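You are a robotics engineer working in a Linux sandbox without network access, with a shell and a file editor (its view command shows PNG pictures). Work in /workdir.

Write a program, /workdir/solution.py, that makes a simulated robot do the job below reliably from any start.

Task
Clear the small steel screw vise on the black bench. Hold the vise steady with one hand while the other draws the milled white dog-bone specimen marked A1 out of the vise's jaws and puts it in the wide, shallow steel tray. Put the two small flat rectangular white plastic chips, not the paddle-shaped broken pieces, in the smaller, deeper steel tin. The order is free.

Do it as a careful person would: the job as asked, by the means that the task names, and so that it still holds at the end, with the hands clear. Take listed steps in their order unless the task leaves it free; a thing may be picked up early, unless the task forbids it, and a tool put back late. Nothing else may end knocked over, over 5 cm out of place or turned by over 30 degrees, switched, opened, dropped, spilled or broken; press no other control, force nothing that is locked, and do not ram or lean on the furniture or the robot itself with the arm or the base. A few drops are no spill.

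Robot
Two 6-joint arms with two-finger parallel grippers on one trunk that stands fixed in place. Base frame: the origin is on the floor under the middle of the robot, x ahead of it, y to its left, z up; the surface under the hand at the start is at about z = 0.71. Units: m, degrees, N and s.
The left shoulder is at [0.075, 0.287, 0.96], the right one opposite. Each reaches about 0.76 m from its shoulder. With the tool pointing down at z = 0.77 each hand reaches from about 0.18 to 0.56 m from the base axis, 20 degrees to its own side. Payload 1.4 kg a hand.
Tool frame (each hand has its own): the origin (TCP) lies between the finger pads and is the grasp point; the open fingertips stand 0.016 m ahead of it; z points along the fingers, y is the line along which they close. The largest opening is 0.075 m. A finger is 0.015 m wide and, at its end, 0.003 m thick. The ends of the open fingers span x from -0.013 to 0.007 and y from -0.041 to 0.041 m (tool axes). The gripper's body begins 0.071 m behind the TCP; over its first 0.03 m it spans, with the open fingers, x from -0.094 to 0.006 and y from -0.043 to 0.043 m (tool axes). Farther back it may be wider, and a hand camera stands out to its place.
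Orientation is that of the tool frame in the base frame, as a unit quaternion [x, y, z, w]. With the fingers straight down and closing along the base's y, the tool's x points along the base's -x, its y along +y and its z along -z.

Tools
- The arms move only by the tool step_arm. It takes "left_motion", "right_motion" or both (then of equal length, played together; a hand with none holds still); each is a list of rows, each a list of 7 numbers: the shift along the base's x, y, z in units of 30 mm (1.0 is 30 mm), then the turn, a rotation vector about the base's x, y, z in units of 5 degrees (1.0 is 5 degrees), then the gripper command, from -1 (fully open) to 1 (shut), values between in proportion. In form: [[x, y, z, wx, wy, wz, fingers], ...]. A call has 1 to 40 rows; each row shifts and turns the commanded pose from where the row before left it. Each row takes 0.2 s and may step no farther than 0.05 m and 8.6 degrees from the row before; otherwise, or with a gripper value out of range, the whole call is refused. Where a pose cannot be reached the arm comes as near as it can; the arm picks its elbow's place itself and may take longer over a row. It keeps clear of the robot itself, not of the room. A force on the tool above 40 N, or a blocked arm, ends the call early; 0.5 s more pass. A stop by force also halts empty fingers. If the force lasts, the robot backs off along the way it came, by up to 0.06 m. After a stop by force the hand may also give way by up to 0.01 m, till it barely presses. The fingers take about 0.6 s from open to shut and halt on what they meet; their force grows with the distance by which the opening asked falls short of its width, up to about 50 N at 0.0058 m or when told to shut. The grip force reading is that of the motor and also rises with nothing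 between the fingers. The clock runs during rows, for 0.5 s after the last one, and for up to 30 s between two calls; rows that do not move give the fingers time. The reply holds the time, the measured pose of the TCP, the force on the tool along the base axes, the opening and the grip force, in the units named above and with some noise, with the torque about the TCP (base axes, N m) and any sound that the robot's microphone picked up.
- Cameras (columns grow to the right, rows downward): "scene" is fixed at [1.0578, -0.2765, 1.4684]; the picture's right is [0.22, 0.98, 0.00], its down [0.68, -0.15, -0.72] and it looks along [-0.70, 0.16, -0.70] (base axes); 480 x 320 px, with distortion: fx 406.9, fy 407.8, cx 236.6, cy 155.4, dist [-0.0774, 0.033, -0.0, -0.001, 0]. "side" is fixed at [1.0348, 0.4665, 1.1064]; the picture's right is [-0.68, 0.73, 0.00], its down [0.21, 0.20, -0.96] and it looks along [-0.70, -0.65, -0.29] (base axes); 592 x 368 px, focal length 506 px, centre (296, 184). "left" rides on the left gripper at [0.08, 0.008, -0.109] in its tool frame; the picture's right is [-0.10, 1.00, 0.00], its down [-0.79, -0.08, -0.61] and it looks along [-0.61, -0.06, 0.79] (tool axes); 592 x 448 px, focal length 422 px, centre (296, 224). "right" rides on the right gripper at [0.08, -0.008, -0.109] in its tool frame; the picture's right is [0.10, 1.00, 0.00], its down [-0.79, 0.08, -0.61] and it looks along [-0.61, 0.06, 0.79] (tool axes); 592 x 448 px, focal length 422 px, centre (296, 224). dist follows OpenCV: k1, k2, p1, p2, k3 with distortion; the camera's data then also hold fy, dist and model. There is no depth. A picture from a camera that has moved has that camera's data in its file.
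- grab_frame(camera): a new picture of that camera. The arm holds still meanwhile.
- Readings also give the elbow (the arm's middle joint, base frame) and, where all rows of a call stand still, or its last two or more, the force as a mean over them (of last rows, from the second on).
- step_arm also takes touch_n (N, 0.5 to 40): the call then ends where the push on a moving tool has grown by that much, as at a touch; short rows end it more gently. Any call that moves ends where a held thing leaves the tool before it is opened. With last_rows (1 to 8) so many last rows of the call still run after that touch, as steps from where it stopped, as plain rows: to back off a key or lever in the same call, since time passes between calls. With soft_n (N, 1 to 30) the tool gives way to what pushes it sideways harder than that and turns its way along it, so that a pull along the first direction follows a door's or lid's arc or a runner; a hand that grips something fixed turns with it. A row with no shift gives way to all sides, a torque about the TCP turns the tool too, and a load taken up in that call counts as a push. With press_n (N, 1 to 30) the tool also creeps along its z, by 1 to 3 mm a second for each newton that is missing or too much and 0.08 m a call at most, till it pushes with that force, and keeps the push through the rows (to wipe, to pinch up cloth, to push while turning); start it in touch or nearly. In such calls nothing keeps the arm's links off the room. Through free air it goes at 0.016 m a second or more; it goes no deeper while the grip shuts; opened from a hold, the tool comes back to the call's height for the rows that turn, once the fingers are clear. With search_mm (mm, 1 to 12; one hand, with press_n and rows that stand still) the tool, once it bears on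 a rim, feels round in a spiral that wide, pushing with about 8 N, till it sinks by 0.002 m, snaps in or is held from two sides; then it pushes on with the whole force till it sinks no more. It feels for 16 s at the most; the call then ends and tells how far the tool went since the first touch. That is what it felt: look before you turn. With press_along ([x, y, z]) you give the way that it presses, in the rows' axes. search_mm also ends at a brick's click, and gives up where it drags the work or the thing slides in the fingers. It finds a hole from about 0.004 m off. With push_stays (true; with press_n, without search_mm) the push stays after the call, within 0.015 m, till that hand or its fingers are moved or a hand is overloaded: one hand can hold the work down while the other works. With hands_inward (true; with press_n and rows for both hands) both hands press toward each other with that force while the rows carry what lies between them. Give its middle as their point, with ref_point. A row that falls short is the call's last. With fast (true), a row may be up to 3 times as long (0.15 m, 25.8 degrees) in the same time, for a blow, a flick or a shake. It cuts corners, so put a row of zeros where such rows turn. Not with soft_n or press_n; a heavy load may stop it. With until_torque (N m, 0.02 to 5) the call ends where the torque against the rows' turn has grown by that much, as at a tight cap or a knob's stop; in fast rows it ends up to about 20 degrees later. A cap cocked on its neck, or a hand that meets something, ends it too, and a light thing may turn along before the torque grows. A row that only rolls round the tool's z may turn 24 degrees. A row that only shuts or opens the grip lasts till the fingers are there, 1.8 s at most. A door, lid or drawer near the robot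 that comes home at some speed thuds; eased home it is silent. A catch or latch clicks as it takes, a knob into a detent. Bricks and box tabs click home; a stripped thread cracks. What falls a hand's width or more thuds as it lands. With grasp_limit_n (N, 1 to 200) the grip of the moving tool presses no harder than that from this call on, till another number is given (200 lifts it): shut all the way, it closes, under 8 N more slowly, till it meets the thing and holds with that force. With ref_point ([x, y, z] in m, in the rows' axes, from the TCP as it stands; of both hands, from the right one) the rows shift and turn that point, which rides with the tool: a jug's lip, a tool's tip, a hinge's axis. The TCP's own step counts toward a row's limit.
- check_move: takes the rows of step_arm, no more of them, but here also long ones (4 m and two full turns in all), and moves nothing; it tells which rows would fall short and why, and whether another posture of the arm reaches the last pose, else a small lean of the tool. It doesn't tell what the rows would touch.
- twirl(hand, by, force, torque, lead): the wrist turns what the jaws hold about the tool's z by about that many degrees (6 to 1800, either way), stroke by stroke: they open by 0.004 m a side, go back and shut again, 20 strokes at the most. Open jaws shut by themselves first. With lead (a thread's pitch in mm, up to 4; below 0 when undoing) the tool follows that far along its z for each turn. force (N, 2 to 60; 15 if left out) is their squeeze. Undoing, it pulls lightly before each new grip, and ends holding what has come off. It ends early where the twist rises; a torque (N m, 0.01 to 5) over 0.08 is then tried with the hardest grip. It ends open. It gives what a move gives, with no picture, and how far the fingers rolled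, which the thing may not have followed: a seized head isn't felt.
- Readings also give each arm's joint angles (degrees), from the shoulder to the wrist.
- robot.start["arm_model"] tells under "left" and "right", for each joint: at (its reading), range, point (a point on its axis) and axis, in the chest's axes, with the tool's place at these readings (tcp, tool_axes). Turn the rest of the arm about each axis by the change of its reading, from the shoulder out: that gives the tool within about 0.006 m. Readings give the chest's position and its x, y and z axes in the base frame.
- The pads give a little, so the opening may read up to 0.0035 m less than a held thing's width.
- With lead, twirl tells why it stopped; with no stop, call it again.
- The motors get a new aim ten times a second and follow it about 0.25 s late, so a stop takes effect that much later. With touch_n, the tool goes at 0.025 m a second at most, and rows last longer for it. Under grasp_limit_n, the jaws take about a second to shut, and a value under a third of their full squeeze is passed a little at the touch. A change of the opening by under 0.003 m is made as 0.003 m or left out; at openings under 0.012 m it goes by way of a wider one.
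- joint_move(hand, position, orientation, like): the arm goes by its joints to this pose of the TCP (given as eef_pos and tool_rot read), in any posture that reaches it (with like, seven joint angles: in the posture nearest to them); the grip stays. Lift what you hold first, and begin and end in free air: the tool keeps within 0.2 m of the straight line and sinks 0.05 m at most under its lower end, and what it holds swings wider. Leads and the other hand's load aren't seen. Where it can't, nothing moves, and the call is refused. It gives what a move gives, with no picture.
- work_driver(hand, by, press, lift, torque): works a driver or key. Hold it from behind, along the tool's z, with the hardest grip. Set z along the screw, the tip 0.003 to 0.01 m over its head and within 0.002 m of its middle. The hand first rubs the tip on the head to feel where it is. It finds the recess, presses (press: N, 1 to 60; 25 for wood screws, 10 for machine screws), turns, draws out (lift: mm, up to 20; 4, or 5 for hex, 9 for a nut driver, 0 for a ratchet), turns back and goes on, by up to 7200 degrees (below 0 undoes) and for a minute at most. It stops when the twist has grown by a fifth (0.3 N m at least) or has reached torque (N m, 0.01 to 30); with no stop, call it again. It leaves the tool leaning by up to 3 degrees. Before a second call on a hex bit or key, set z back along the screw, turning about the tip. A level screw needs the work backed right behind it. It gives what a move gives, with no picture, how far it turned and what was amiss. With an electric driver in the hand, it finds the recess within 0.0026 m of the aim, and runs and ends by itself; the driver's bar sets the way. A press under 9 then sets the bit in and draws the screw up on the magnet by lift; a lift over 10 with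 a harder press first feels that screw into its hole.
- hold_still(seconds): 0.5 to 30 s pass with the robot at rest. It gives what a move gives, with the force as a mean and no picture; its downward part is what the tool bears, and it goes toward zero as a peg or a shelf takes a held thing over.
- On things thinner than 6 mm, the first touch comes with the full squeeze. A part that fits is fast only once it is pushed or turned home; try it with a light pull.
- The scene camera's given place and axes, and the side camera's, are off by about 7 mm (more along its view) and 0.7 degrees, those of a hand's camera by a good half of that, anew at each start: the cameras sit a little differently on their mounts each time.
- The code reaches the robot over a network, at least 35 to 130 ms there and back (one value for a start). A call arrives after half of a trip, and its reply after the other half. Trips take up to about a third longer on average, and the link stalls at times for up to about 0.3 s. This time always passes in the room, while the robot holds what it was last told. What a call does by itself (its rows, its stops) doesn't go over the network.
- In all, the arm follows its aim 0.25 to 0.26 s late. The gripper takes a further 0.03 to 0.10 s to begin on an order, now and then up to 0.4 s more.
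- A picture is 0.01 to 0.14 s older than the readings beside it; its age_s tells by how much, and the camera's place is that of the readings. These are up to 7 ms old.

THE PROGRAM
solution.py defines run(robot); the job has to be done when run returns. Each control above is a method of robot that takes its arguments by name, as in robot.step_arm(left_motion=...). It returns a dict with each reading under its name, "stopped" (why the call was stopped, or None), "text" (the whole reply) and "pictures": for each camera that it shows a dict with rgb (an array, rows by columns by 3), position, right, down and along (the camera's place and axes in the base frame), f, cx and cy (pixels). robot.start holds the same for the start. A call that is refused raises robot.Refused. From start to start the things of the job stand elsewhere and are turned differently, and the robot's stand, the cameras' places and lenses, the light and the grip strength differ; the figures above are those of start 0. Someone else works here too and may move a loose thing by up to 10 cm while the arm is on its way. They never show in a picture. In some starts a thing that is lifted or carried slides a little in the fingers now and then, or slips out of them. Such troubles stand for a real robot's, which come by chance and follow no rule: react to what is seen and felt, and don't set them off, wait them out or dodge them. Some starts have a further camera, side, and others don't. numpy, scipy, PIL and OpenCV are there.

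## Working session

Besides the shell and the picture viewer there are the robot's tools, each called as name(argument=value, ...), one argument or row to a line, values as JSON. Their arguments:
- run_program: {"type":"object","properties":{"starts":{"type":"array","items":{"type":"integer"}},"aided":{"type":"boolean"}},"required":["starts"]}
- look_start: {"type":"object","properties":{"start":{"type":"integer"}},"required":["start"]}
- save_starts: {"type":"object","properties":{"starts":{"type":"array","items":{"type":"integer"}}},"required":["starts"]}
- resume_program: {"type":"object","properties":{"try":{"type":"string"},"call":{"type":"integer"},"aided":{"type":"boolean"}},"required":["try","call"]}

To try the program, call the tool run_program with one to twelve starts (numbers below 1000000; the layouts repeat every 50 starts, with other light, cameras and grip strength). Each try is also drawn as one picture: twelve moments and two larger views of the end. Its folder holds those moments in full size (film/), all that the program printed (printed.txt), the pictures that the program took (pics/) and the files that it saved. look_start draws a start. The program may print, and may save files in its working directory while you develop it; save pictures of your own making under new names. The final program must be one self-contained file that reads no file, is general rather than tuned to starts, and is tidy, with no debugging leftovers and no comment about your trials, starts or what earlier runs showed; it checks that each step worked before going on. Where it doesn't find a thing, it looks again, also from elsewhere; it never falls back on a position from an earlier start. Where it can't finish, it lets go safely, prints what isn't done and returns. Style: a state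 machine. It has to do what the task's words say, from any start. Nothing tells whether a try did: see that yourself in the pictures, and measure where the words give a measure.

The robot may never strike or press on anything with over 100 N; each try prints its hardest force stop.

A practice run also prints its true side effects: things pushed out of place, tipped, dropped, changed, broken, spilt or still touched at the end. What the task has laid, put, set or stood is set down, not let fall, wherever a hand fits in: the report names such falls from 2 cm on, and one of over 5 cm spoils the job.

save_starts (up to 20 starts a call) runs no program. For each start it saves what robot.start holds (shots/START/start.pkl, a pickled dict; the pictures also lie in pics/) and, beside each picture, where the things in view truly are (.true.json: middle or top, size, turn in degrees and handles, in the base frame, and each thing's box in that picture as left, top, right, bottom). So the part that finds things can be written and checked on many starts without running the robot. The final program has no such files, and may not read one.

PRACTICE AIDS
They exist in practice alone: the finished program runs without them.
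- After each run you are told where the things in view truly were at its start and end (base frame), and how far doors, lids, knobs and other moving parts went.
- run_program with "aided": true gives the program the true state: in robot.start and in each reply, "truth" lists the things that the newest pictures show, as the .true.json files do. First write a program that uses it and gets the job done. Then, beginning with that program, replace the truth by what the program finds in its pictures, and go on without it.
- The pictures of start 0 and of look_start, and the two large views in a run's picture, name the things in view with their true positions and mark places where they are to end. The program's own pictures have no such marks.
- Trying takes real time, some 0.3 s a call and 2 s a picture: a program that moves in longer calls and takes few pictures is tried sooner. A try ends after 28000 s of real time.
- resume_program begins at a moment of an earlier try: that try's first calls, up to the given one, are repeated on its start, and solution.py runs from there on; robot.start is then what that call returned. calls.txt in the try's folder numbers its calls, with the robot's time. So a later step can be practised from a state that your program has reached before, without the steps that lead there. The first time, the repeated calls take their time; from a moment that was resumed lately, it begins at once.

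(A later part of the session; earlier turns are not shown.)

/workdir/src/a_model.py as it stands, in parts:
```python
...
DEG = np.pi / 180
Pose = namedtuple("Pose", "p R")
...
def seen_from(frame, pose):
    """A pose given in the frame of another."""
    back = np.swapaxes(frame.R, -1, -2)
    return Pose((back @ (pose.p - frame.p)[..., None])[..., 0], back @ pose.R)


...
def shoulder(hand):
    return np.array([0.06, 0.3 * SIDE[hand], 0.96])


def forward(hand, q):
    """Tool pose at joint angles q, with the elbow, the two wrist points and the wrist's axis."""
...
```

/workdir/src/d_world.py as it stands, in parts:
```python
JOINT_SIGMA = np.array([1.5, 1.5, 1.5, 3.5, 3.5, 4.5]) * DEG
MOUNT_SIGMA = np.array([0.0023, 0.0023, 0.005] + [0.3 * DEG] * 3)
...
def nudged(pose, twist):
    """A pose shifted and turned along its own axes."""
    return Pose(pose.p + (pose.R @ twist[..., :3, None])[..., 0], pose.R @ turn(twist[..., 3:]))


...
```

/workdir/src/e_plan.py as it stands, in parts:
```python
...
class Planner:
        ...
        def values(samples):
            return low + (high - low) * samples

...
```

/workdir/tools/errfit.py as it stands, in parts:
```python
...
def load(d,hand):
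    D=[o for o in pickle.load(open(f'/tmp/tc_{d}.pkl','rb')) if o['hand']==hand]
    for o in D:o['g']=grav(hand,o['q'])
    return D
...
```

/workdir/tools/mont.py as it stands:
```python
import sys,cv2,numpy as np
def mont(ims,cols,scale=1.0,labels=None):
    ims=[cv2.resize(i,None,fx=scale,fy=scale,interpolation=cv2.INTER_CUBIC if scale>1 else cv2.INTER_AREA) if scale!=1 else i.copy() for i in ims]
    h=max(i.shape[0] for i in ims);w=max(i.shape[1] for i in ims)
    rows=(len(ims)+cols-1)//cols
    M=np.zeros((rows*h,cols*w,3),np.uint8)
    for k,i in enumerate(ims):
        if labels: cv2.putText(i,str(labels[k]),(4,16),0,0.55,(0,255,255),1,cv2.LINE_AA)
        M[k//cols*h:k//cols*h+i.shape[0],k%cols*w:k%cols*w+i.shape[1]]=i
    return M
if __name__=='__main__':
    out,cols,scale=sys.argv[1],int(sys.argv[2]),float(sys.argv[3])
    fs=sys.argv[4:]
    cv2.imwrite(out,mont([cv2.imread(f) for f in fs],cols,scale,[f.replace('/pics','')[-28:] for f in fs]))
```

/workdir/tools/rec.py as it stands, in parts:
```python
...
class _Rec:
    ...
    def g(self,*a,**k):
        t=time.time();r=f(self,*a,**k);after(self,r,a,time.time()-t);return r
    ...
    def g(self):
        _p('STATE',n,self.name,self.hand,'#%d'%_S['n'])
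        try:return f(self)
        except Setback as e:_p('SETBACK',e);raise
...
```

```bash
cd /workdir && cat src/g_job.py
```

```text
# ------------------------------------------------------------------------------------ the job

CONTAINER = {"specimen": "tray", "chip": "tin"}
USUAL_HAND = {"specimen": "right", "tray": "right", "chip": "left", "tin": "left", "vise": "left"}
GENTLE_GRIP, FIRM_GRIP = 20, 200
MOST_TRIES, MOST_SETBACKS = 8, 24
AWKWARD = 10.0
STANCES = np.array([(0, -5, 0), (60, 20, 15), (-60, 20, -15)]) * DEG      # yaw, tilt, lean
SEARCH_PLACES = np.array([(x, y, 0) for x in (0.4, 0.52, 0.64) for y in np.linspace(-0.36, 0.36, 7)])

# A thing in the fingers: its corners and which way is up in the tool's frame, its width between
# the pads, and the hand's pose when it was gripped.
Load = namedtuple("Load", "points up width origin")
# A way to get at a thing: its cost, the state that carries it out, the hand, the thing and the plan.
Means = namedtuple("Means", "cost state hand name plan")


def as_load(thing, pose, width):
    """A thing as it sits in the hand once the fingers have squared and centred it."""
    signs = np.array(list(np.ndindex(2, 2, 2))) * 2 - 1
    corners = to_base(thing.pose, thing.shape.box_middle + thing.shape.box_half * signs)
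    axes = np.vstack([thing.pose.R.T, -thing.pose.R.T]) @ pose.R
    square = turn(np.cross(axes[axes[:, 1].argmax()], [0, 1, 0]))
    points = ((corners - pose.p) @ pose.R - [0, 0, 0.01]) @ square.T + [0, 0, 0.01]
    return Load(points - points.mean(0) * [0, 1, 0], square @ pose.R[2], width, pose)


def place_of(load, pose):
    """The place (x, y, yaw) on the bench under a load."""
    corners = to_base(pose, load.points)
    length = corners[4] - corners[0]
    return np.r_[corners.mean(0)[:2], np.arctan2(length[1], length[0])]


class Job:
    """The state machine. Each state is a method that returns the next one."""

    def __init__(self, robot):
        cameras = list(robot.start["pictures"])
        self.fixed_cameras = sorted(camera for camera in cameras if camera not in HANDS)
        self.world = World(cameras)
        self.arms = Arms(robot, self.world)
        self.planner = Planner(self.world)
        self.left_to_do = Counter(specimen=1, chip=2)
        self.tries = Counter()
        self.kind = self.name = self.hand = self.plan = self.holder = self.load = self.view = None
        self.surveyed = set()
        self.vise_goal = None
        self.drawn = False
        self.put_at = []

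    def run(self):
        state, setbacks = self.calibrate, 0
        while state and setbacks < MOST_SETBACKS + 4:
            try:
                state = state()
            except (Setback, ValueError) as trouble:
                print(f"Setback: {trouble}.")
                setbacks += 1
                if setbacks >= MOST_SETBACKS:
                    self.tries.update(dict.fromkeys(USUAL_HAND, MOST_TRIES))
                state = self.recover
        for kind, count in self.left_to_do.items():
            if count:
                print(f"Not done: {count} {kind} still to be put in the {CONTAINER[kind]}.")
        if not self.vise_at_home():
            print("Not done: the vise was not seen in its place at the end.")

    # Looking

    def picture(self, hand):
        """Takes a picture with a hand's camera; gives the names of the things that it shows."""
        kinds = {"tray", "tin", "vise", "chip"}
        if self.left_to_do["specimen"] and not (self.load and self.kind == "specimen"):
            kinds.add("specimen")
        self.view = self.arms.view(hand)
        seen = self.world.observe(self.view, kinds)
        if "vise" in seen and (not self.world.home.size or not self.hand and self.vise_at_home()):
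            self.world.filter.duplicate("vise", "home")
        return seen

    def vise_at_home(self):
        if "vise" not in self.world.shapes:
            return False
        error = self.world.filter["vise"] - self.world.home
        return np.linalg.norm(error[:2]) < 0.036 and abs(wrap(error[2])) < 24 * DEG

    def look(self, hand, name, stance, place=None):
        """Takes a picture of a known thing, or of a place where one of that kind may be."""
        if OTHER[hand] != self.holder:
            self.arms.park(OTHER[hand])
        thing = self.world.thing(name) if place is None else Thing(SHAPES[name][0], on_bench(place))
        view = self.planner.viewpoint(hand, thing, name, stance, self.arms.spheres(OTHER[hand]), self.load)
        if view.cost >= UNFIT:
            return set()
        if not self.load:
            self.arms.rise(hand)
            self.arms.asked[hand] = WIDEST
        self.arms.travel(hand, view.pose)
        return self.picture(hand)

    def places_to_look(self, kind):
        """Where a thing was last seen and what the fixed cameras suggest, from every stance; then
        the rest of the bench, ever farther from there."""
        last = self.world.last_seen.get(kind)
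        if last is not None:
            yield from ((last, stance) for stance in STANCES)
        for camera in self.fixed_cameras if kind not in CONTAINER else []:
            for place in self.world.leads(self.arms.view(camera), kind):
                yield from ((place, stance) for stance in STANCES[:2])
        if last is None:
            last = np.array([0.5, 0.15 * SIDE[USUAL_HAND[kind]], 0])
        order = np.argsort(np.linalg.norm((SEARCH_PLACES - last)[:, :2], axis=1))
        for places in np.split(SEARCH_PLACES[order], [9]):
            yield from ((place, stance) for stance in STANCES for place in places)

    def find(self, kind, hand):
        """Searches until a hand's camera has seen a thing of that kind."""
        if self.world.known(kind):
            return
        for looks, (place, stance) in enumerate(self.places_to_look(kind)):
            self.world.close_search = kind == "chip" and looks >= len(STANCES)
            alone = self.holder or self.load
            self.look(hand if alone or place[1] * SIDE[hand] > -0.12 else OTHER[hand], kind, stance, place)
            if self.world.known(kind):
                return
        self.tries[self.kind] += MOST_TRIES // 2
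        self.surveyed.discard(hand)
        raise Setback(f"no {kind} was found")

    def stances(self, hand):
        """The stances, the one nearest to the hand's first."""
        roll = self.arms.joints(hand)[5] * SIDE[hand]
        return sorted(STANCES, key=lambda stance: abs(stance[0] - roll))

    def confirm(self, hand, name):
        """Whether a hand's camera sees a thing from one of the stances."""
        return any(name in self.world.shapes and name in self.look(hand, name, stance)
                   for stance in self.stances(hand))

    def survey(self, hand):
        """Looks at the same things from all stances, which tells the errors of the arm's joints."""
        self.world.filter.loosen(hand + " joints", 0.3 * JOINT_SIGMA)
        for attempt in range(3):
            if attempt:
                self.world.doubt(hand)
            misses = 0
            for name in ["vise"] + [box for box in CONTAINER.values() if USUAL_HAND[box] == hand]:
                for stance in np.roll(STANCES, attempt, 0):
                    self.find(name, hand)
                    if name not in self.look(hand, name, stance):
                        self.world.forget(name)
                        misses += 1
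            if misses < 3:
                break
        self.surveyed.add(hand)

    def approach(self, hand, name, plan, goal):
        """Hovers over a goal, looks, and plans again with plan(goal) till the goal stays put."""
        confirmed = False
        for _ in range(5):
            last, goal = goal, plan(goal)
            if goal.cost >= UNFIT:
                raise Setback(f"the {hand} hand has no way to the {kind_of(name)}")
            hover = shifted(goal.pose, (HOVER + 0.03 * bool(self.load)) * UP)
            if not self.load:
                self.arms.asked[hand] = goal.opening
            if not alike(self.arms.pose(hand), hover, 0.025):
                self.arms.travel(hand, hover)
            self.arms.slide(hand, hover, rest=2)
            if confirmed and alike(last.pose, goal.pose, 0.02):
                return goal
            confirmed = name in self.picture(hand) or self.confirm(hand, name)
            if not confirmed:
                self.world.forget(name)
            if not self.load and not self.holder:
                self.find("vise", hand)
        raise Setback(f"the {kind_of(name)} does not stay put")

    # Gripping

    def lower(self, hand, pose, touch=False):
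        if not self.arms.descend(hand, pose, touch):
            self.surveyed.discard(hand)
            raise Setback(f"the {hand} hand did not get down to its place")

    def close_on(self, hand, name, width, tolerance):
        self.arms.fingers(hand, 0.0, grasp_limit_n=GENTLE_GRIP)
        if not self.arms.grips_something(hand) or abs(self.arms.opening(hand) - width + 0.0007) > tolerance:
            self.surveyed.discard(hand)
            raise Setback(f"the {hand} hand's fingers did not close on the {kind_of(name)}")

    def release(self, hand):
        """Opens a hand just enough to let go, and lifts it."""
        if self.arms.grips_something(hand):
            self.arms.fingers(hand, min(self.arms.opening(hand) + 0.013, WIDEST))
        if hand == self.hand:
            self.load = None
        self.arms.rise(hand)
        if hand == self.holder:
            self.holder = None

    def check_load(self):
        if not self.arms.grips_something(self.hand):
            raise Setback(f"the {self.kind} is no longer in the fingers")

    def set_down(self, pose):
        """Lowers the load to a pose; gives its place."""
        self.check_load()
        self.lower(self.hand, pose)
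        self.check_load()
        return place_of(self.load, self.arms.pose(self.hand))

    def free_the_holder(self):
        """Takes the hand on the vise away, with the working hand out of its way."""
        if self.holder:
            holder = self.holder
            self.arms.rise(self.hand)
            pose = self.arms.pose(self.hand)
            if separation(self.arms.spheres(holder), self.arms.spheres(self.hand), 0.15) < 0.05:
                self.arms.slide(self.hand, shifted(pose, [-0.03, 0.15 * SIDE[self.hand], 0]))
            self.release(holder)
            self.arms.park(holder)

    # Choosing

    def best_means(self, planner, limit=np.inf):
        """The cheapest way under a limit to get at the wanted thing: a grip, or for a chip a drag
        into the open. The less usual hand and what was tried before cost extra."""
        usual, best = USUAL_HAND[self.kind], Means(limit, None, None, None, None)
        states = {self.take: 0, self.drag: 4} if self.kind == "chip" else {
            self.take if self.drawn else self.hold_vise: 0}
        for hand, (state, extra), name in product((usual, OTHER[usual]), states.items(),
                                                  self.world.known(self.kind)):
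            extra += 10 * (hand != usual) + 2 * self.tries[state, hand]
            if extra >= best.cost:
                continue
            if state == self.hold_vise:
                plan = planner.hold(OTHER[hand])
            else:
                plan = (planner.drag if state == self.drag else planner.grip)(hand, name)
            if plan.cost < UNFIT and plan.cost + extra < best.cost:
                best = Means(plan.cost + extra, state, hand, name, plan)
        return best

    def pick_slider(self, place):
        """Picks the hand that can best slide the vise to a place; gives the state that does it."""
        plans = {hand: self.planner.grip(hand, "vise", to=place) for hand in HANDS}
        self.hand = min(HANDS, key=lambda hand: plans[hand].cost)
        self.plan, self.vise_goal = plans[self.hand], place
        return self.slide_vise

    # States

    def calibrate(self):
        """Checks the hands' cameras against the fingers, and finds where the bench begins."""
        for hand in HANDS:
            for yaw in (0, 25, 50):
                swing = turn(yaw * DEG * SIDE[hand] * UP)
                self.arms.travel(hand, Pose(PARKED[hand].p - [yaw / 1000, 0, 0], swing @ PARKED[hand].R))
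                if self.world.calibrate(self.arms.view(hand)):
                    break
        self.world.note_front(self.arms.view("scene"))
        return self.choose

    def choose(self):
        """Picks what to do next; what has given trouble waits for the rest."""
        kinds = [kind for kind in CONTAINER if self.left_to_do[kind] and self.tries[kind] < MOST_TRIES]
        if not kinds:
            return self.check_vise if self.hand and self.tries["vise"] < 4 else self.finish
        self.kind = min(kinds, key=lambda kind: self.tries[kind] // 3)
        self.tries[self.kind] += 1
        return self.locate

    def locate(self):
        """Finds the thing, its container and the vise."""
        for hand in HANDS:
            if hand not in self.surveyed:
                self.survey(hand)
        hand = USUAL_HAND[self.kind]
        self.find(CONTAINER[self.kind], hand)
        self.find("vise", hand)
        self.world.last_seen.setdefault("specimen", self.world.home + 0.08 * heading(self.world.home[2]))
        self.find(self.kind, hand)
        return self.assign

    def assign(self):
        """Picks the hand and the means. If there is none, or only an awkward drag or one that has
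        failed twice, the vise is first slid to a place where it allows a better one."""
        means = self.best_means(self.planner)
        awkward = means.state == self.drag and means.cost > AWKWARD
        if not means.state or awkward or self.tries[means.state, means.hand] > 1:
            least, best = means.cost - 1, None
            for place, length in self.planner.places_for_vise():
                cost = self.best_means(Planner(self.world.with_vise_at(place)), least).cost + 20 * length
                if cost < least:
                    least, best = cost, place
            if best is not None:
                return self.pick_slider(best)
        if not means.state:
            for name in self.world.known(self.kind):
                self.world.forget(name)
            raise Setback(f"neither hand can get at the {self.kind}")
        _, state, self.hand, self.name, self.plan = means
        self.tries[state, self.hand] += 1
        return state

    def drag(self):
        """Presses a fingertip on a chip that cannot be gripped and pulls it into the open."""
        hand, name = self.hand, self.name
        self.arms.park(OTHER[hand])
        drag = self.approach(hand, name, lambda near: self.planner.drag(hand, name, near), self.plan)
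        self.lower(hand, drag.pose, touch=True)
        self.world.last_seen[self.kind] = self.world.filter[name] + drag.pull
        self.world.forget(name)
        self.arms.slide(hand, shifted(self.arms.pose(hand), drag.pull), 0.15)
        return self.let_go

    def hold_vise(self):
        """The other hand takes hold of the vise's body, leaving room for the one that draws."""
        holder = OTHER[self.hand]
        self.arms.park(self.hand)
        hold = self.approach(holder, "vise", lambda near: self.planner.hold(holder, near), self.plan)
        self.lower(holder, hold.pose)
        self.close_on(holder, "vise", hold.width, 0.005)
        self.holder = holder
        self.plan = self.planner.grips(self.hand, "specimen", hold.sample[None, 8:]).first()
        return self.take

    def take(self):
        """Grips the chosen thing and draws it up and clear."""
        hand, name = self.hand, self.name
        if not self.holder:
            self.arms.park(OTHER[hand])
        others = self.arms.spheres(OTHER[hand])
        grip = self.approach(hand, name, lambda near: self.planner.grip(hand, name, others, near), self.plan)
        thing = self.world.thing(name)
        self.world.last_seen[self.kind] = self.world.filter[name]
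        self.world.forget(name)
        self.lower(hand, grip.pose, touch=not thing.shape.upright)
        self.close_on(hand, name, grip.width, 0.0015)
        if thing.shape is CHIP:
            self.arms.fingers(hand, 0.0, grasp_limit_n=FIRM_GRIP)
        self.load = as_load(thing, self.arms.pose(hand), grip.width)
        self.tries["put"] = 0
        self.arms.rise(hand)
        self.check_load()
        self.drawn |= self.kind == "specimen"
        return self.put

    def put(self):
        """Sets the held thing down inside its container."""
        hand, box = self.hand, CONTAINER[self.kind]

        def plan(near):
            return self.planner.setdown(hand, box, self.load, self.arms.spheres(OTHER[hand]), self.put_at, near)

        self.find(box, hand)
        goal = plan(None)
        if hand != USUAL_HAND[self.kind] or goal.cost > 5:
            self.free_the_holder()
            goal = plan(None)
            if goal.cost >= UNFIT:
                return self.hand_over
        self.put_at.append(self.set_down(self.approach(hand, box, plan, goal).pose))
        self.left_to_do[self.kind] -= 1
        self.tries = Counter({kind: self.tries[kind] for kind in CONTAINER if kind != self.kind})
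        self.world.last_seen.pop(self.kind)
        self.release(hand)
        return self.inspect

    def inspect(self):
        """Looks for the thing in its container. Where it does not show against the bright steel,
        it counts as put there unless it has turned up on the bench."""
        kind, place = self.kind, self.put_at[-1]
        for stance in self.stances(self.hand):
            if self.look(self.hand, kind, stance, place) and self.world.shows(self.view, kind, place):
                return self.let_go
        for fit in self.world.discover(self.view, kind)[self.left_to_do[kind]:]:
            if 0.05 < np.linalg.norm((fit.place - place)[:2]) < 0.2:
                self.left_to_do[kind] += 1
                raise Setback(f"the {kind} lies beside the {CONTAINER[kind]}")
        print(f"The {kind} was set down in the {CONTAINER[kind]}, but no picture shows it there.")
        return self.let_go

    def hand_over(self):
        """Sets the held thing down on bare bench, for the hand that can reach its container."""
        hand = self.hand
        self.look(hand, "tin", STANCES[0], self.world.middle())
        goal = self.planner.setdown(hand, None, self.load, self.arms.spheres(OTHER[hand]), [])
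        if goal.cost >= UNFIT:
            raise Setback(f"there is no room to hand the {self.kind} over")
        self.arms.travel(hand, shifted(goal.pose, HOVER * UP))
        self.world.last_seen[self.kind] = self.set_down(goal.pose)
        return self.let_go

    def put_back(self):
        """Returns the held thing to where it was taken from."""
        self.arms.travel(self.hand, shifted(self.load.origin, HOVER * UP))
        self.arms.descend(self.hand, self.load.origin)
        return self.let_go

    def check_vise(self):
        """Looks whether the vise is in its place; if not, it is slid back."""
        hand = USUAL_HAND["vise"]
        self.tries["vise"] += 1
        if not self.confirm(hand, "vise"):
            self.world.forget("vise")
            self.find("vise", hand)
        return self.finish if self.vise_at_home() else self.pick_slider(self.world.home)

    def slide_vise(self):
        """Grips the vise and slides it over the bench to the place chosen for it."""
        hand, place = self.hand, self.vise_goal
        self.arms.park(OTHER[hand])
        grip = self.approach(hand, "vise", lambda near: self.planner.grip(hand, "vise", near=near, to=place),
                             self.plan)
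        self.lower(hand, grip.pose)
        self.close_on(hand, "vise", grip.width, 0.005)
        self.arms.fingers(hand, 0.0, grasp_limit_n=FIRM_GRIP)
        goal = carried(self.arms.pose(hand), self.world.thing("vise").pose, on_bench(place))
        self.world.forget("vise")
        self.world.last_seen["vise"] = place
        self.arms.haul(hand, goal)
        return self.let_go

    def let_go(self):
        """Frees both hands and lifts them, the working hand first."""
        if self.hand:
            self.release(self.hand)
        self.free_the_holder()
        for hand in HANDS:
            self.release(hand)
        return self.choose

    def recover(self):
        """After a setback, what is still held is set down; anything else begins anew."""
        if self.load and self.arms.grips_something(self.hand):
            self.tries["put"] += 1
            if self.tries["put"] < 6:
                return self.put if self.tries["put"] < 3 else self.put_back
        elif self.load:
            way = (self.load.origin, self.arms.pose(self.hand))
            self.world.last_seen[self.kind] = np.mean([place_of(self.load, pose) for pose in way], 0)
        return self.let_go

    def finish(self):
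        for hand in HANDS:
            self.arms.park(hand)


def run(robot):
    Job(robot).run()
```

```bash
cd /workdir && cat tools/sagdata.py && cat tools/dev.py | head -60 && ls -la /tmp/sagA.pkl /tmp/sagB.pkl
```

```text
# true camera poses (with information) from logged aided pictures
from dev import *
import os,re
cv2.setNumThreads(1)
out=[]
for d in sorted(sum([glob.glob('/workdir/runs/'+p) for p in sys.argv[2:]],[])):
    if not os.path.exists(d+'/log.pkl'):continue
    LOG=pickle.load(open(d+'/log.pkl','rb'));t=open(d+'/dev.txt').read()
    for m in re.finditer(r'PIC (\d+) #\d+ (left|right)([^\n]*)',t):
        i=int(m[1]);L=LOG[i]
        if len(L)<6 or not L[3] or i>60:continue
        names=[n for n in('vise','tin','tray') if ' '+n+'[' in m[3]]
        if not names:continue
        w=World(['left','right']);f=w.filter;f.names,f.mean,f.cov,sh,wanted=L[5];w.shapes={n:globals()[k] for n,k in sh.items()};w.anchored=set(HANDS)
        v=mkview(L);w.begin(v);TP=dict(tplaces(L[3]));mount=w.filter[v.name].copy()
        for n in names:
            if n not in TP or n not in w.shapes or not w.follow(v,n):continue
            th=w.thing(n);o,shown=w.visible(v,th,n)
            if shown.mean()<.5:continue
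            rel=seen_from(th.pose,w.camera(v))
            mean,cov,hit=adjust(v,lambda x:nudged(rel,x[...,:6]),[p[shown] for p in o],np.r_[np.zeros(6),.3],np.diag(np.r_[[.03]*3,[.1]*3,.4]**2),[3,2.5,2,2])
            rel=nudged(rel,mean[:6]);tp=TP[n].copy();tp[2]=w.filter[n][2]+wrap(tp[2]-w.filter[n][2],th.shape.period);T=on_bench(tp)
            out.append(dict(run=d.split('/')[-1],i=i,hand=v.name,thing=n,q=v.joints[v.name],given=tuple(v.given),true=(T.p+T.R@rel.p,T.R@rel.R),cov=cov[:6,:6],score=hit.mean(),mount=mount,at=T.p,width=v.openings[v.name]))
pickle.dump(out,open(sys.argv[1],'wb'));print(len(out))
import sys,pickle,glob,time;sys.path.insert(0,'/workdir/tools')
exec(''.join(open(f).read() for f in sorted(glob.glob('/workdir/src/[a-y]_*.py'))))
from mont import mont
np.set_printoptions(precision=3,suppress=True,linewidth=220)
def mkview(L):
    r,c,p=L[:3]
    J={h:inverse(h,Pose(np.array(r[h+'_eef_pos']),Rotation.from_quat(r[h+'_tool_rot']).as_matrix()))[0] for h in HANDS}
    v=View(c,p,J,{h:r[h+'_grip_width'] for h in HANDS});v.rgb=p['rgb'];return v
KIND={'lower grip':'vise','steel sample tray':'tray','scrap tin':'tin','plastic offcut':'chip','dog-bone specimen':'specimen'}
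def tplaces(T):
    out=[]
    for t in T or []:
        k=KIND.get(t['name'])
        if not k:continue
        c=np.array(t['centre'][:2]);y=t['yaw']*DEG
        if k=='vise':y+=np.pi/2
        if k=='specimen':
            o=[u for u in T if u['name']=='specimen half']
            if o:d=np.array(o[0]['centre'][:2])-c;y=np.arctan2(d[1],d[0]);c=c+d/2
            else:y=y+np.pi/2 if t['tilt']>45 else y+np.pi;c=c+.025*heading(np.array(y))[:2]
        out.append((k,np.r_[c,y]))
    return out
def canvas(v):
    im=cv2.cvtColor(np.clip(v.gray,0,255).astype(np.uint8),cv2.COLOR_GRAY2BGR);im[v.free==0,0]=110;return im
def drawfit(im,w,v,f,label=''):
    cam=w.camera(v,f.mean);th=Thing(f.shape,on_bench(f.mean[-4:-1]));o,_=w.visible(v,th,'')
    U=v.project(cam,to_base(th.pose,o[0]))
    for u,s,m in zip(U,f.shown,f.matched):
        if s:cv2.circle(im,(int(u[0]*8),int(u[1]*8)),9,(0,220,0) if m else (0,0,255),-1,cv2.LINE_AA,3)
    if label:cv2.putText(im,label,tuple(int(a) for a in U.mean(0)),0,.45,(0,255,255),1,cv2.LINE_AA)
def restore(d,i):
    """World before picture i of run dir d, its view, wanted set, log entry"""
    L=pickle.load(open(f'/workdir/runs/{d}/log.pkl','rb'))[i];w=World(['left','right']);f=w.filter
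    f.names,f.mean,f.cov,sh,wanted=L[5];w.shapes={n:globals()[k] for n,k in sh.items()};w.chip_count=50;w.anchored=set(HANDS)
    return w,mkview(L),wanted,L
-rw-r--r-- 1 agent agent 681116 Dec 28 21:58 /tmp/sagA.pkl
-rw-r--r-- 1 agent agent 581615 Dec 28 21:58 /tmp/sagB.pkl
```

```bash
cd /workdir/tools && cat > sagfit.py <<'EOF'
from dev import *
from collections import defaultdict
D=pickle.load(open('/tmp/sagA.pkl','rb'))+pickle.load(open('/tmp/sagB.pkl','rb'))
D=[d for d in D if d['score']>.85]
print(len(D))
def torque(hand,q):
    # gravity torque on each joint from point masses: d(potential)/dq
    def U(q):
        pose,(el,f,s,ax)=forward(hand,q)
        sh=shoulder(hand)
        com=pose.p+pose.R@np.array([-.03,0,-.11])
        return 9.81*(1.0*(sh[2]+el[2])/2+1.0*(el[2]+f[2])/2+.45*(f[2]+s[2])/2+.9*com[2])
    return np.array([(U(q+1e-5*e)-U(q-1e-5*e))/2e-5 for e in np.eye(6)])
def cam(d,e,m):
    h=d['hand'];q=d['q'];read=forward(h,q)[0];true=forward(h,q+e)[0];g=Pose(*d['given'])
    pose=Pose(true.p+true.R@((g.p-read.p)@read.R),true.R@read.R.T@g.R)
    return nudged(pose,m)
def res(d,e,m):
    c=cam(d,e,m);t=Pose(*d['true']);r=seen_from(t,c)
    return np.r_[r.p,Rotation.from_matrix(r.R).as_rotvec()]
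G=defaultdict(list)
for d in D:
    d['tau']=torque(d['hand'],d['q'])
    r0=res(d,np.zeros(6),np.zeros(6));x=np.zeros(12)
    d['r0']=r0
    G[d['run'],d['hand']].append(d)
G={k:v for k,v in G.items() if len(v)>=8}
print(len(G),'groups',sum(map(len,G.values())))
print('tau mean',np.mean([d['tau'] for d in D],0),'sd',np.std([d['tau'] for d in D],0))
def solve(group,feat,sig,wob):
    """per-run unknowns: mount 6 + features; returns residuals, unknowns, log evidence"""
    n=len(sig);x=np.zeros(6+n);P0=np.diag(1/np.r_[MOUNT_SIGMA,sig]**2)
    for it in range(2):
        A=P0.copy();b=-P0@x;R=[];chi=0;ld=0
        for d in group:
            F=feat(d);e=F@x[6:]
            r=res(d,e,x[:6])
            if it==0 or True:
                Je=np.array([(res(d,e+1e-5*u,x[:6])-r)/1e-5 for u in np.eye(6)]).T
            J=np.c_[np.eye(6),Je@F]
            S=d['cov']+Je@np.diag(wob**2)@Je.T+np.diag([.0003]*3+[.05*DEG]*3)**2
            W=np.linalg.inv(S);A+=J.T@W@J;b-=J.T@W@r;R.append((r,J,W,Je));ld+=np.linalg.slogdet(S)[1]
        dx=np.linalg.solve(A,b);x=x+dx
    rr=[r+J@dx for r,J,W,_ in R]
    chi=[r@W@r for r,(_,_,W,_) in zip(rr,R)]
    ev=-.5*(sum(chi)+x@P0@x+np.linalg.slogdet(A)[1]-np.linalg.slogdet(P0)[1]+ld)
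    je=[np.diag(wob**2)@Je.T@W@r for r,(_,_,W,Je) in zip(rr,R)]
    return x,np.array(chi),ev,np.array(je)
if __name__=='__main__':
    keys=list(G)[:60]
    wob=np.array([.15,.15,.15,.3,.3,.3])*DEG
    models={'offset':(lambda d:np.eye(6),JOINT_SIGMA),
     'offset+tau':(lambda d:np.c_[np.eye(6),np.diag(d['tau'])[:,1:]],np.r_[JOINT_SIGMA,np.array([.3,.3,2,3,5])*DEG]),
     'offset+scale':(lambda d:np.c_[np.eye(6),np.diag(d['q']-np.array([20,30,80,50,90,0])*DEG)],np.r_[JOINT_SIGMA,[.01]*6]),
     'offset+sign':(lambda d:np.c_[np.eye(6),np.diag(np.tanh(d['tau']/.03))[:,3:]],np.r_[JOINT_SIGMA,np.array([.7]*3)*DEG])}
    for n,(f,s) in models.items():
        out=[solve(G[k],f,s,wob) for k in keys]
        X=np.array([o[0] for o in out]);chi=np.concatenate([o[1] for o in out]);je=np.vstack([o[3] for o in out])
        print(n,'ev',sum(o[2] for o in out).round(),'chi med',np.median(chi).round(2),'mean',chi.mean().round(2),'joint resid deg',je.std(0)/DEG)
        print('  mean',X[:,6:].mean(0)/DEG);print('  sd  ',X[:,6:].std(0)/DEG)
EOF
time python3 sagfit.py
```

```text
1379
96 groups 1366
tau mean [-0.    -9.368 -4.602 -0.16  -0.014  0.002] sd [0.    1.3   0.276 0.249 0.065 0.018]
offset ev 24530.0 chi med 3.56 mean 5.45 joint resid deg [0.147 0.111 0.074 0.164 0.239 0.206]
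  mean [-0.005  0.191 -0.221  0.629  0.277 -0.27 ]
  sd   [0.756 1.726 2.634 3.022 1.701 2.262]
offset+tau ev 24561.0 chi med 2.88 mean 4.77 joint resid deg [0.145 0.089 0.06  0.129 0.228 0.199]
  mean [-0.008 -0.66  -0.302  0.673  0.283 -0.269 -0.086 -0.005 -0.342  0.31  -0.666]
  sd   [0.761 2.004 1.666 3.052 1.71  2.263 0.06  0.281 0.655 1.189 1.846]
offset+scale ev 24949.0 chi med 2.53 mean 3.59 joint resid deg [0.073 0.088 0.054 0.126 0.189 0.227]
  mean [-0.029  0.157 -0.343  0.681  0.285 -0.255 -0.272  0.34  -0.1   -0.203  0.091 -0.011]
  sd   [0.768 1.924 2.755 3.02  1.701 2.259 0.613 0.402 0.412 0.279 0.232 0.162]
offset+sign ev 24380.0 chi med 3.34 mean 5.25 joint resid deg [0.146 0.11  0.07  0.141 0.234 0.197]
  mean [-0.006  0.184 -0.245  0.603  0.283 -0.266 -0.083  0.051 -0.069]
  sd   [0.757 1.72  2.632 2.968 1.704 2.265 0.143 0.152 0.173]
real	0m14.468s
user	0m14.635s
sys	0m0.036s
```

```bash
cd /workdir && python3 tools/sum.py 045_start74 | head -70; ls runs/045_start74 | head -30
```

```text
045_start74 p4Lv p5Lv p6Lv5 p7Lvs p9Lnc p10Lnc p11Ln p12Lnc p13Rv6s7n27c17 p14Rvsn p15Rvs p17Rt p18Rt p19Rsn4ct p20Rt 
  hold_vise specr#42 p21L p22Lv7s7 (617 4 46.7 y1 l-8 t55) s1.4/1.5/1.5 w9 o20 c14.7 sp69 d(-3 3 -3) w8.9 g17 
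  take specr#61 p23R p24Rs (694 -48 19.1 y10 l15 t47) s1.9/2.1/1.9 w2 o27 c9.7 sp6 d(2 -1 -1) w0.0 g46 !!the right hand's fingers did not close on the specimen!! p25Rvn4cc p26Rvncs p27Rvs p28Rt p29Rn4c4tcs4 p30Rt 
  slide_vise specr#106 p31Rvs4 (584 -47 38.9 y-1 l12 t25) s1.2/1.2/1.2 w26 o46 c0.3 sp30 d(-2 1 -2) w27.3 g17 p32Rn4ccsv 
  hold_vise specr#128 p33Ls5v4 (611 59 40.3 y-87 l4 t55) s1.2/1.4/1.2 w30 o50 c10.6 sp14 d(-1 0 -2) w30.2 g17 
  take specr#142 p34Rs5 (680 -32 13.5 y9 l0 t49) s1.4/1.3/1.1 w20 o40 c8.6 sp6 d(4 2 2) w19.2 g18 put specr#160 p35Rt p36Rt4 
  take chipl#184 p37Lc4v5 (503 48 16.1 y36 l0 t12) s1.1/1.1/1.0 w18 o38 c0.2 sp28 d(1 0 1) w17.3 g16 put chipl#205 p38Ln7 p39Lnc p40Ln 
  take chipl#232 p41Lc4v5 (555 167 16.0 y-114 l0 t-2) s1.1/1.1/1.2 w18 o38 c0.3 sp30 d(2 -1 1) w17.0 g18 put chipl#252 p42Ln p43Ln p44Ln 
  check_vise chipl#279 p45Lv6 
  slide_vise chipr#281 p46R p47Rn5 p48Rn p49Rnv p50Rnv (642 -69 37.8 y54 l-12 t37) s1.3/1.2/1.1 w26 o46 c0.4 sp28 d(-1 2 -1) w27.3 g16 
  check_vise chipr#316 p51Lv 
  finish chipr#319
calls.txt
dev.txt
film
film.png
log.pkl
o04.jpg
o05.jpg
o06.jpg
o07.jpg
o09.jpg
o10.jpg
o11.jpg
o12.jpg
o13.jpg
o14.jpg
o15.jpg
o17.jpg
o18.jpg
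o19.jpg
o20.jpg
o21.jpg
o22.jpg
o23.jpg
o24.jpg
o25.jpg
o26.jpg
o27.jpg
o28.jpg
o29.jpg
o30.jpg
```

```bash
cd /workdir && cat tools/rec.py; cat tools/sum.py
```

```text
# ---- dev recorder
import pickle,time,traceback,functools
np.set_printoptions(precision=3,suppress=True,linewidth=220)
_F=open('dev.txt','w');_LOG=[];_IM=[];_S={'clock':0,'n':0}
def _p(*a):print(*a,file=_F,flush=True)
_KIND={'lower grip':'vise','steel sample tray':'tray','scrap tin':'tin','plastic offcut':'chip','dog-bone specimen':'specimen'}
def _tp(T):
    out=[]
    for t in T or []:
        k=_KIND.get(t['name'])
        if not k:continue
        c=np.array(t['centre'][:2]);y=t['yaw']*DEG
        if k=='vise':y+=np.pi/2
        if k=='specimen':
            o=[u for u in T if u['name']=='specimen half']
            if o:d=np.array(o[0]['centre'][:2])-c;y=np.arctan2(d[1],d[0]);c=c+d/2
            else:y=y+np.pi/2 if t['tilt']>45 else y+np.pi;c=c+.025*heading(np.array(y))[:2]
        out.append((k,np.r_[c,y]))
    return out
def _d(P):
    a=Rotation.from_matrix(P.R@np.diag([-1.,1,-1])).as_euler('ZXY')/DEG
    return '(%.0f %.0f %.1f y%.0f l%.0f t%.0f)'%(P.p[0]*1e3,P.p[1]*1e3,(P.p[2]-BENCH)*1e3,a[0],a[1],-a[2])
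class _Rec:
    def __init__(s,robot):s.robot=robot;s.start=robot.start;s.Refused=robot.Refused;s.r=robot.start
    def step_arm(s,**k):
        r=s.r=s.robot.step_arm(**k);_S['n']+=1;_S['clock']=r['clock'];A=_S['job'].arms;old=A.reading;A.reading=r
        for h in HANDS:
            if h+'_motion' in k:
                m=np.array(k[h+'_motion']);_p('      #%d %.0fs %s n%d d%s -> %s w%.1f g%.0f F%s'%(_S['n'],r['clock'],h[0],len(m),np.round(m[:,:3].sum(0)*30,1),_d(A.pose(h)),r[h+'_grip_width']*1e3,r[h+'_gripper_force'],np.round(r[h+'_contact_force'])),r['stopped'] or '',r.get('sound') or '')
        A.reading=old
        return r
    def grab_frame(s,camera):
        r=s.robot.grab_frame(camera=camera);_S['n']+=1;_S['pic']=r['pictures'][camera];_S['truth']=r.get('truth')
        _LOG.append(({k:v for k,v in s.r.items() if k not in('pictures','truth','arm_model')},camera,r['pictures'][camera],r.get('truth'),_S['n']));return r
    def __getattr__(s,n):return getattr(s.robot,n)
def _wrap(cls,name,after):
    f=getattr(cls,name)
    @functools.wraps(f)
    def g(self,*a,**k):
        t=time.time();r=f(self,*a,**k);after(self,r,a,time.time()-t);return r
    setattr(cls,name,g)
def _obs(w,seen,a,t):
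    v=a[0];TP=_tp(_S['truth']);out=''
    for n in w.shapes:
        e=[(w.filter[n]-p) for k,p in TP if k==kind_of(n)];tag=n+{LYING:'L',CLAMPED:'C'}.get(w.shapes[n],'')
        if n in seen:
            out+=' '+tag+'[%.0f %.0f %.0f]'%(*w.filter[n][:2]*1e3,w.filter[n][2]/DEG)
            if n in _S['pred']:out+='i%.0f'%(1e3*np.linalg.norm((seen_from(w.camera(v),w.thing(n).pose).p-_S['pred'][n])[:2]))
            if e:e=min(e,key=lambda e:np.hypot(*e[:2]));out+='e(%.0f %.0f %.0f)'%(e[0]*1e3,e[1]*1e3,wrap(e[2],w.shapes[n].period)/DEG)
        else:out+=' -'+tag
    _p('   PIC %d #%d %s%s  %.1fs'%(len(_LOG)-1,_S['n'],v.name,out,t))
    im=np.ascontiguousarray(_S['pic']['rgb'][...,::-1]).copy();cam=w.camera(v)
    for n in w.shapes:
        th=w.thing(n);o,sh=w.visible(v,th,n)
        for u in v.project(cam,to_base(th.pose,o[0]))[sh]:cv2.circle(im,(int(u[0]*8),int(u[1]*8)),7,(0,220,0) if n in seen else (0,0,255),-1,cv2.LINE_AA,3)
    cv2.putText(im,'%d %s #%d'%(len(_LOG)-1,v.name,_S['n']),(4,22),0,.8,(0,255,255),2);cv2.imwrite('o%02d.jpg'%(len(_LOG)-1),im)
_o=World.observe
def _observe(w,v,wanted):
    _LOG[-1]+=((w.filter.names.copy(),w.filter.mean.copy(),w.filter.cov.copy(),{n:[k for k in'VISE TRAY TIN CHIP STANDING LYING CLAMPED'.split() if globals()[k] is s][0] for n,s in w.shapes.items()},set(wanted)),)
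    w.filter.reset('wobble',WOBBLE_SIGMA);_S['pred']={n:seen_from(w.camera(v),w.thing(n).pose).p for n in w.shapes};return _o(w,v,wanted)
World.observe=_observe
_wrap(World,'observe',_obs)
_wrap(World,'shows',lambda w,r,a,t:_p('   SHOWS',a[1],r,np.round(a[2],3)))
_wrap(World,'leads',lambda w,r,a,t:_p('   LEADS',a[0].name,a[1],np.round(r,3).tolist()))
def _sig(P,hand,name,pose):
    w=P.world;name=name if name in w.shapes else 'vise';i=w.filter.index(hand+' joints',name);q=inverse(hand,pose)[0]
    def f(x):return seen_from(on_bench(w.filter[name]+x[6:]),forward(hand,q+x[:6])[0]).p
    J=np.array([(f(1e-5*e)-f(0*e))/1e-5 for e in np.eye(9)]).T
    return 's%.1f/%.1f/%.1f'%tuple(1e3*np.sqrt(np.diag(J@w.filter.cov[np.ix_(i,i)]@J.T)))
_wrap(World,'calibrate',lambda w,r,a,t:_p('   CAL',a[0].name,r,w.filter[a[0].name][:3]*1e3))
for _n in('grip','hold','setdown','drag'):
    _wrap(Planner,_n,lambda P,g,a,t,n=_n:_p('   PLAN',n,a[0],a[1] if n!='hold' else '',_d(g.pose),_sig(P,a[0],a[1] if n!='hold' else 'vise',g.pose),'w%s o%.0f c%.1f sp%.0f %.1fs'%(round(g.width*1e3) if n!='drag' else np.round(g.pull[:2]*1e3),g.opening*1e3,g.cost,inverse(a[0],g.pose)[1]*1e3,t)))
def _state(n):
    f=getattr(Job,n)
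    @functools.wraps(f)
    def g(self):
        _p('STATE',n,self.name,self.hand,'#%d'%_S['n'])
        try:return f(self)
        except Setback as e:_p('SETBACK',e);raise
    setattr(Job,n,g)
for _n in 'calibrate choose locate assign hold_vise take put put_back hand_over let_go recover finish drag inspect check_vise slide_vise'.split():
    if hasattr(Job,_n):_state(_n)
def run(robot):
    job=_S['job']=Job(_Rec(robot))
    try:job.run()
    except Exception:_p(traceback.format_exc());print('CRASH',traceback.format_exc()[-300:])
    finally:pickle.dump(_LOG,open('log.pkl','wb'))
import sys,re,glob
full='-p' in sys.argv
for pat in [a for a in sys.argv[1:] if a[0]!='-']:
  for d in sorted(glob.glob(f'/workdir/runs/{pat}')):
    L=open(d+'/dev.txt').read().split('\n');out=[];last='';pics=0
    for i,l in enumerate(L):
        s=l.strip()
        if s.startswith('STATE'):
            t=s.split()
            if t[1] in('hold_vise','take','put','put_back','hand_over','drag','finish','check_vise','slide_vise'):out.append('\n  '*(t[1]!='put')+f'{t[1]} {t[2][:4]}{t[-2][0]}{t[-1]}')
        elif s.startswith('SETBACK'):out.append('!!'+s[8:].replace('a move was stopped: ','').replace('; the commanded pose is now the measured one','')[:110]+'!!')
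        elif s.startswith('CAL') and 'False' in s:out.append('CALFAIL')
        elif s.startswith('PIC'):
            t=s.split();pics+=1
            if full:out.append('\n      '+re.sub(r' -\w+( \d+)?','',re.sub(r'\[.*?\]','',s)).replace(') ',')|') if 0 else '\n      '+re.sub(r' -[a-z]+L?( \d+)?','',re.sub(r'\[.*?\]','',s)))
            else:out.append('p'+t[1]+t[3][0].upper()+''.join((m[0] if m!='tin' else 'n')+(k if k and int(k)>3 else '') for m,k in re.findall(r' (tray|tin|vise|specimen|chip)(?:L|C| \d+)?\[[^\]]*\](?:i(\d+))?',s)))
        elif s.startswith('PLAN'):last=s
        elif s.startswith('#') and ' n3 d[0. 0. 0.]' in s and re.search(r' g(\d+)',s) and int(re.search(r' g(\d+)',s).group(1))>8:
            if not out[-1].startswith('('):
                a=[float(x) for x in re.findall(r'-?[\d.]+',last[last.index('('):])[:3]];b=[float(x) for x in re.findall(r'-?[\d.]+',s[s.index('('):])[:3]]
                out.append(last[last.index('('):last.rindex(' ')]+' d(%.0f %.0f %.0f)'%tuple(y-x for x,y in zip(a,b))+s[s.index(')')+1:s.index(' F[')])
        elif 'Traceback' in s:out.append('\n'.join(L[i:]));break
    print(d.split('/')[-1],' '.join(out))
```

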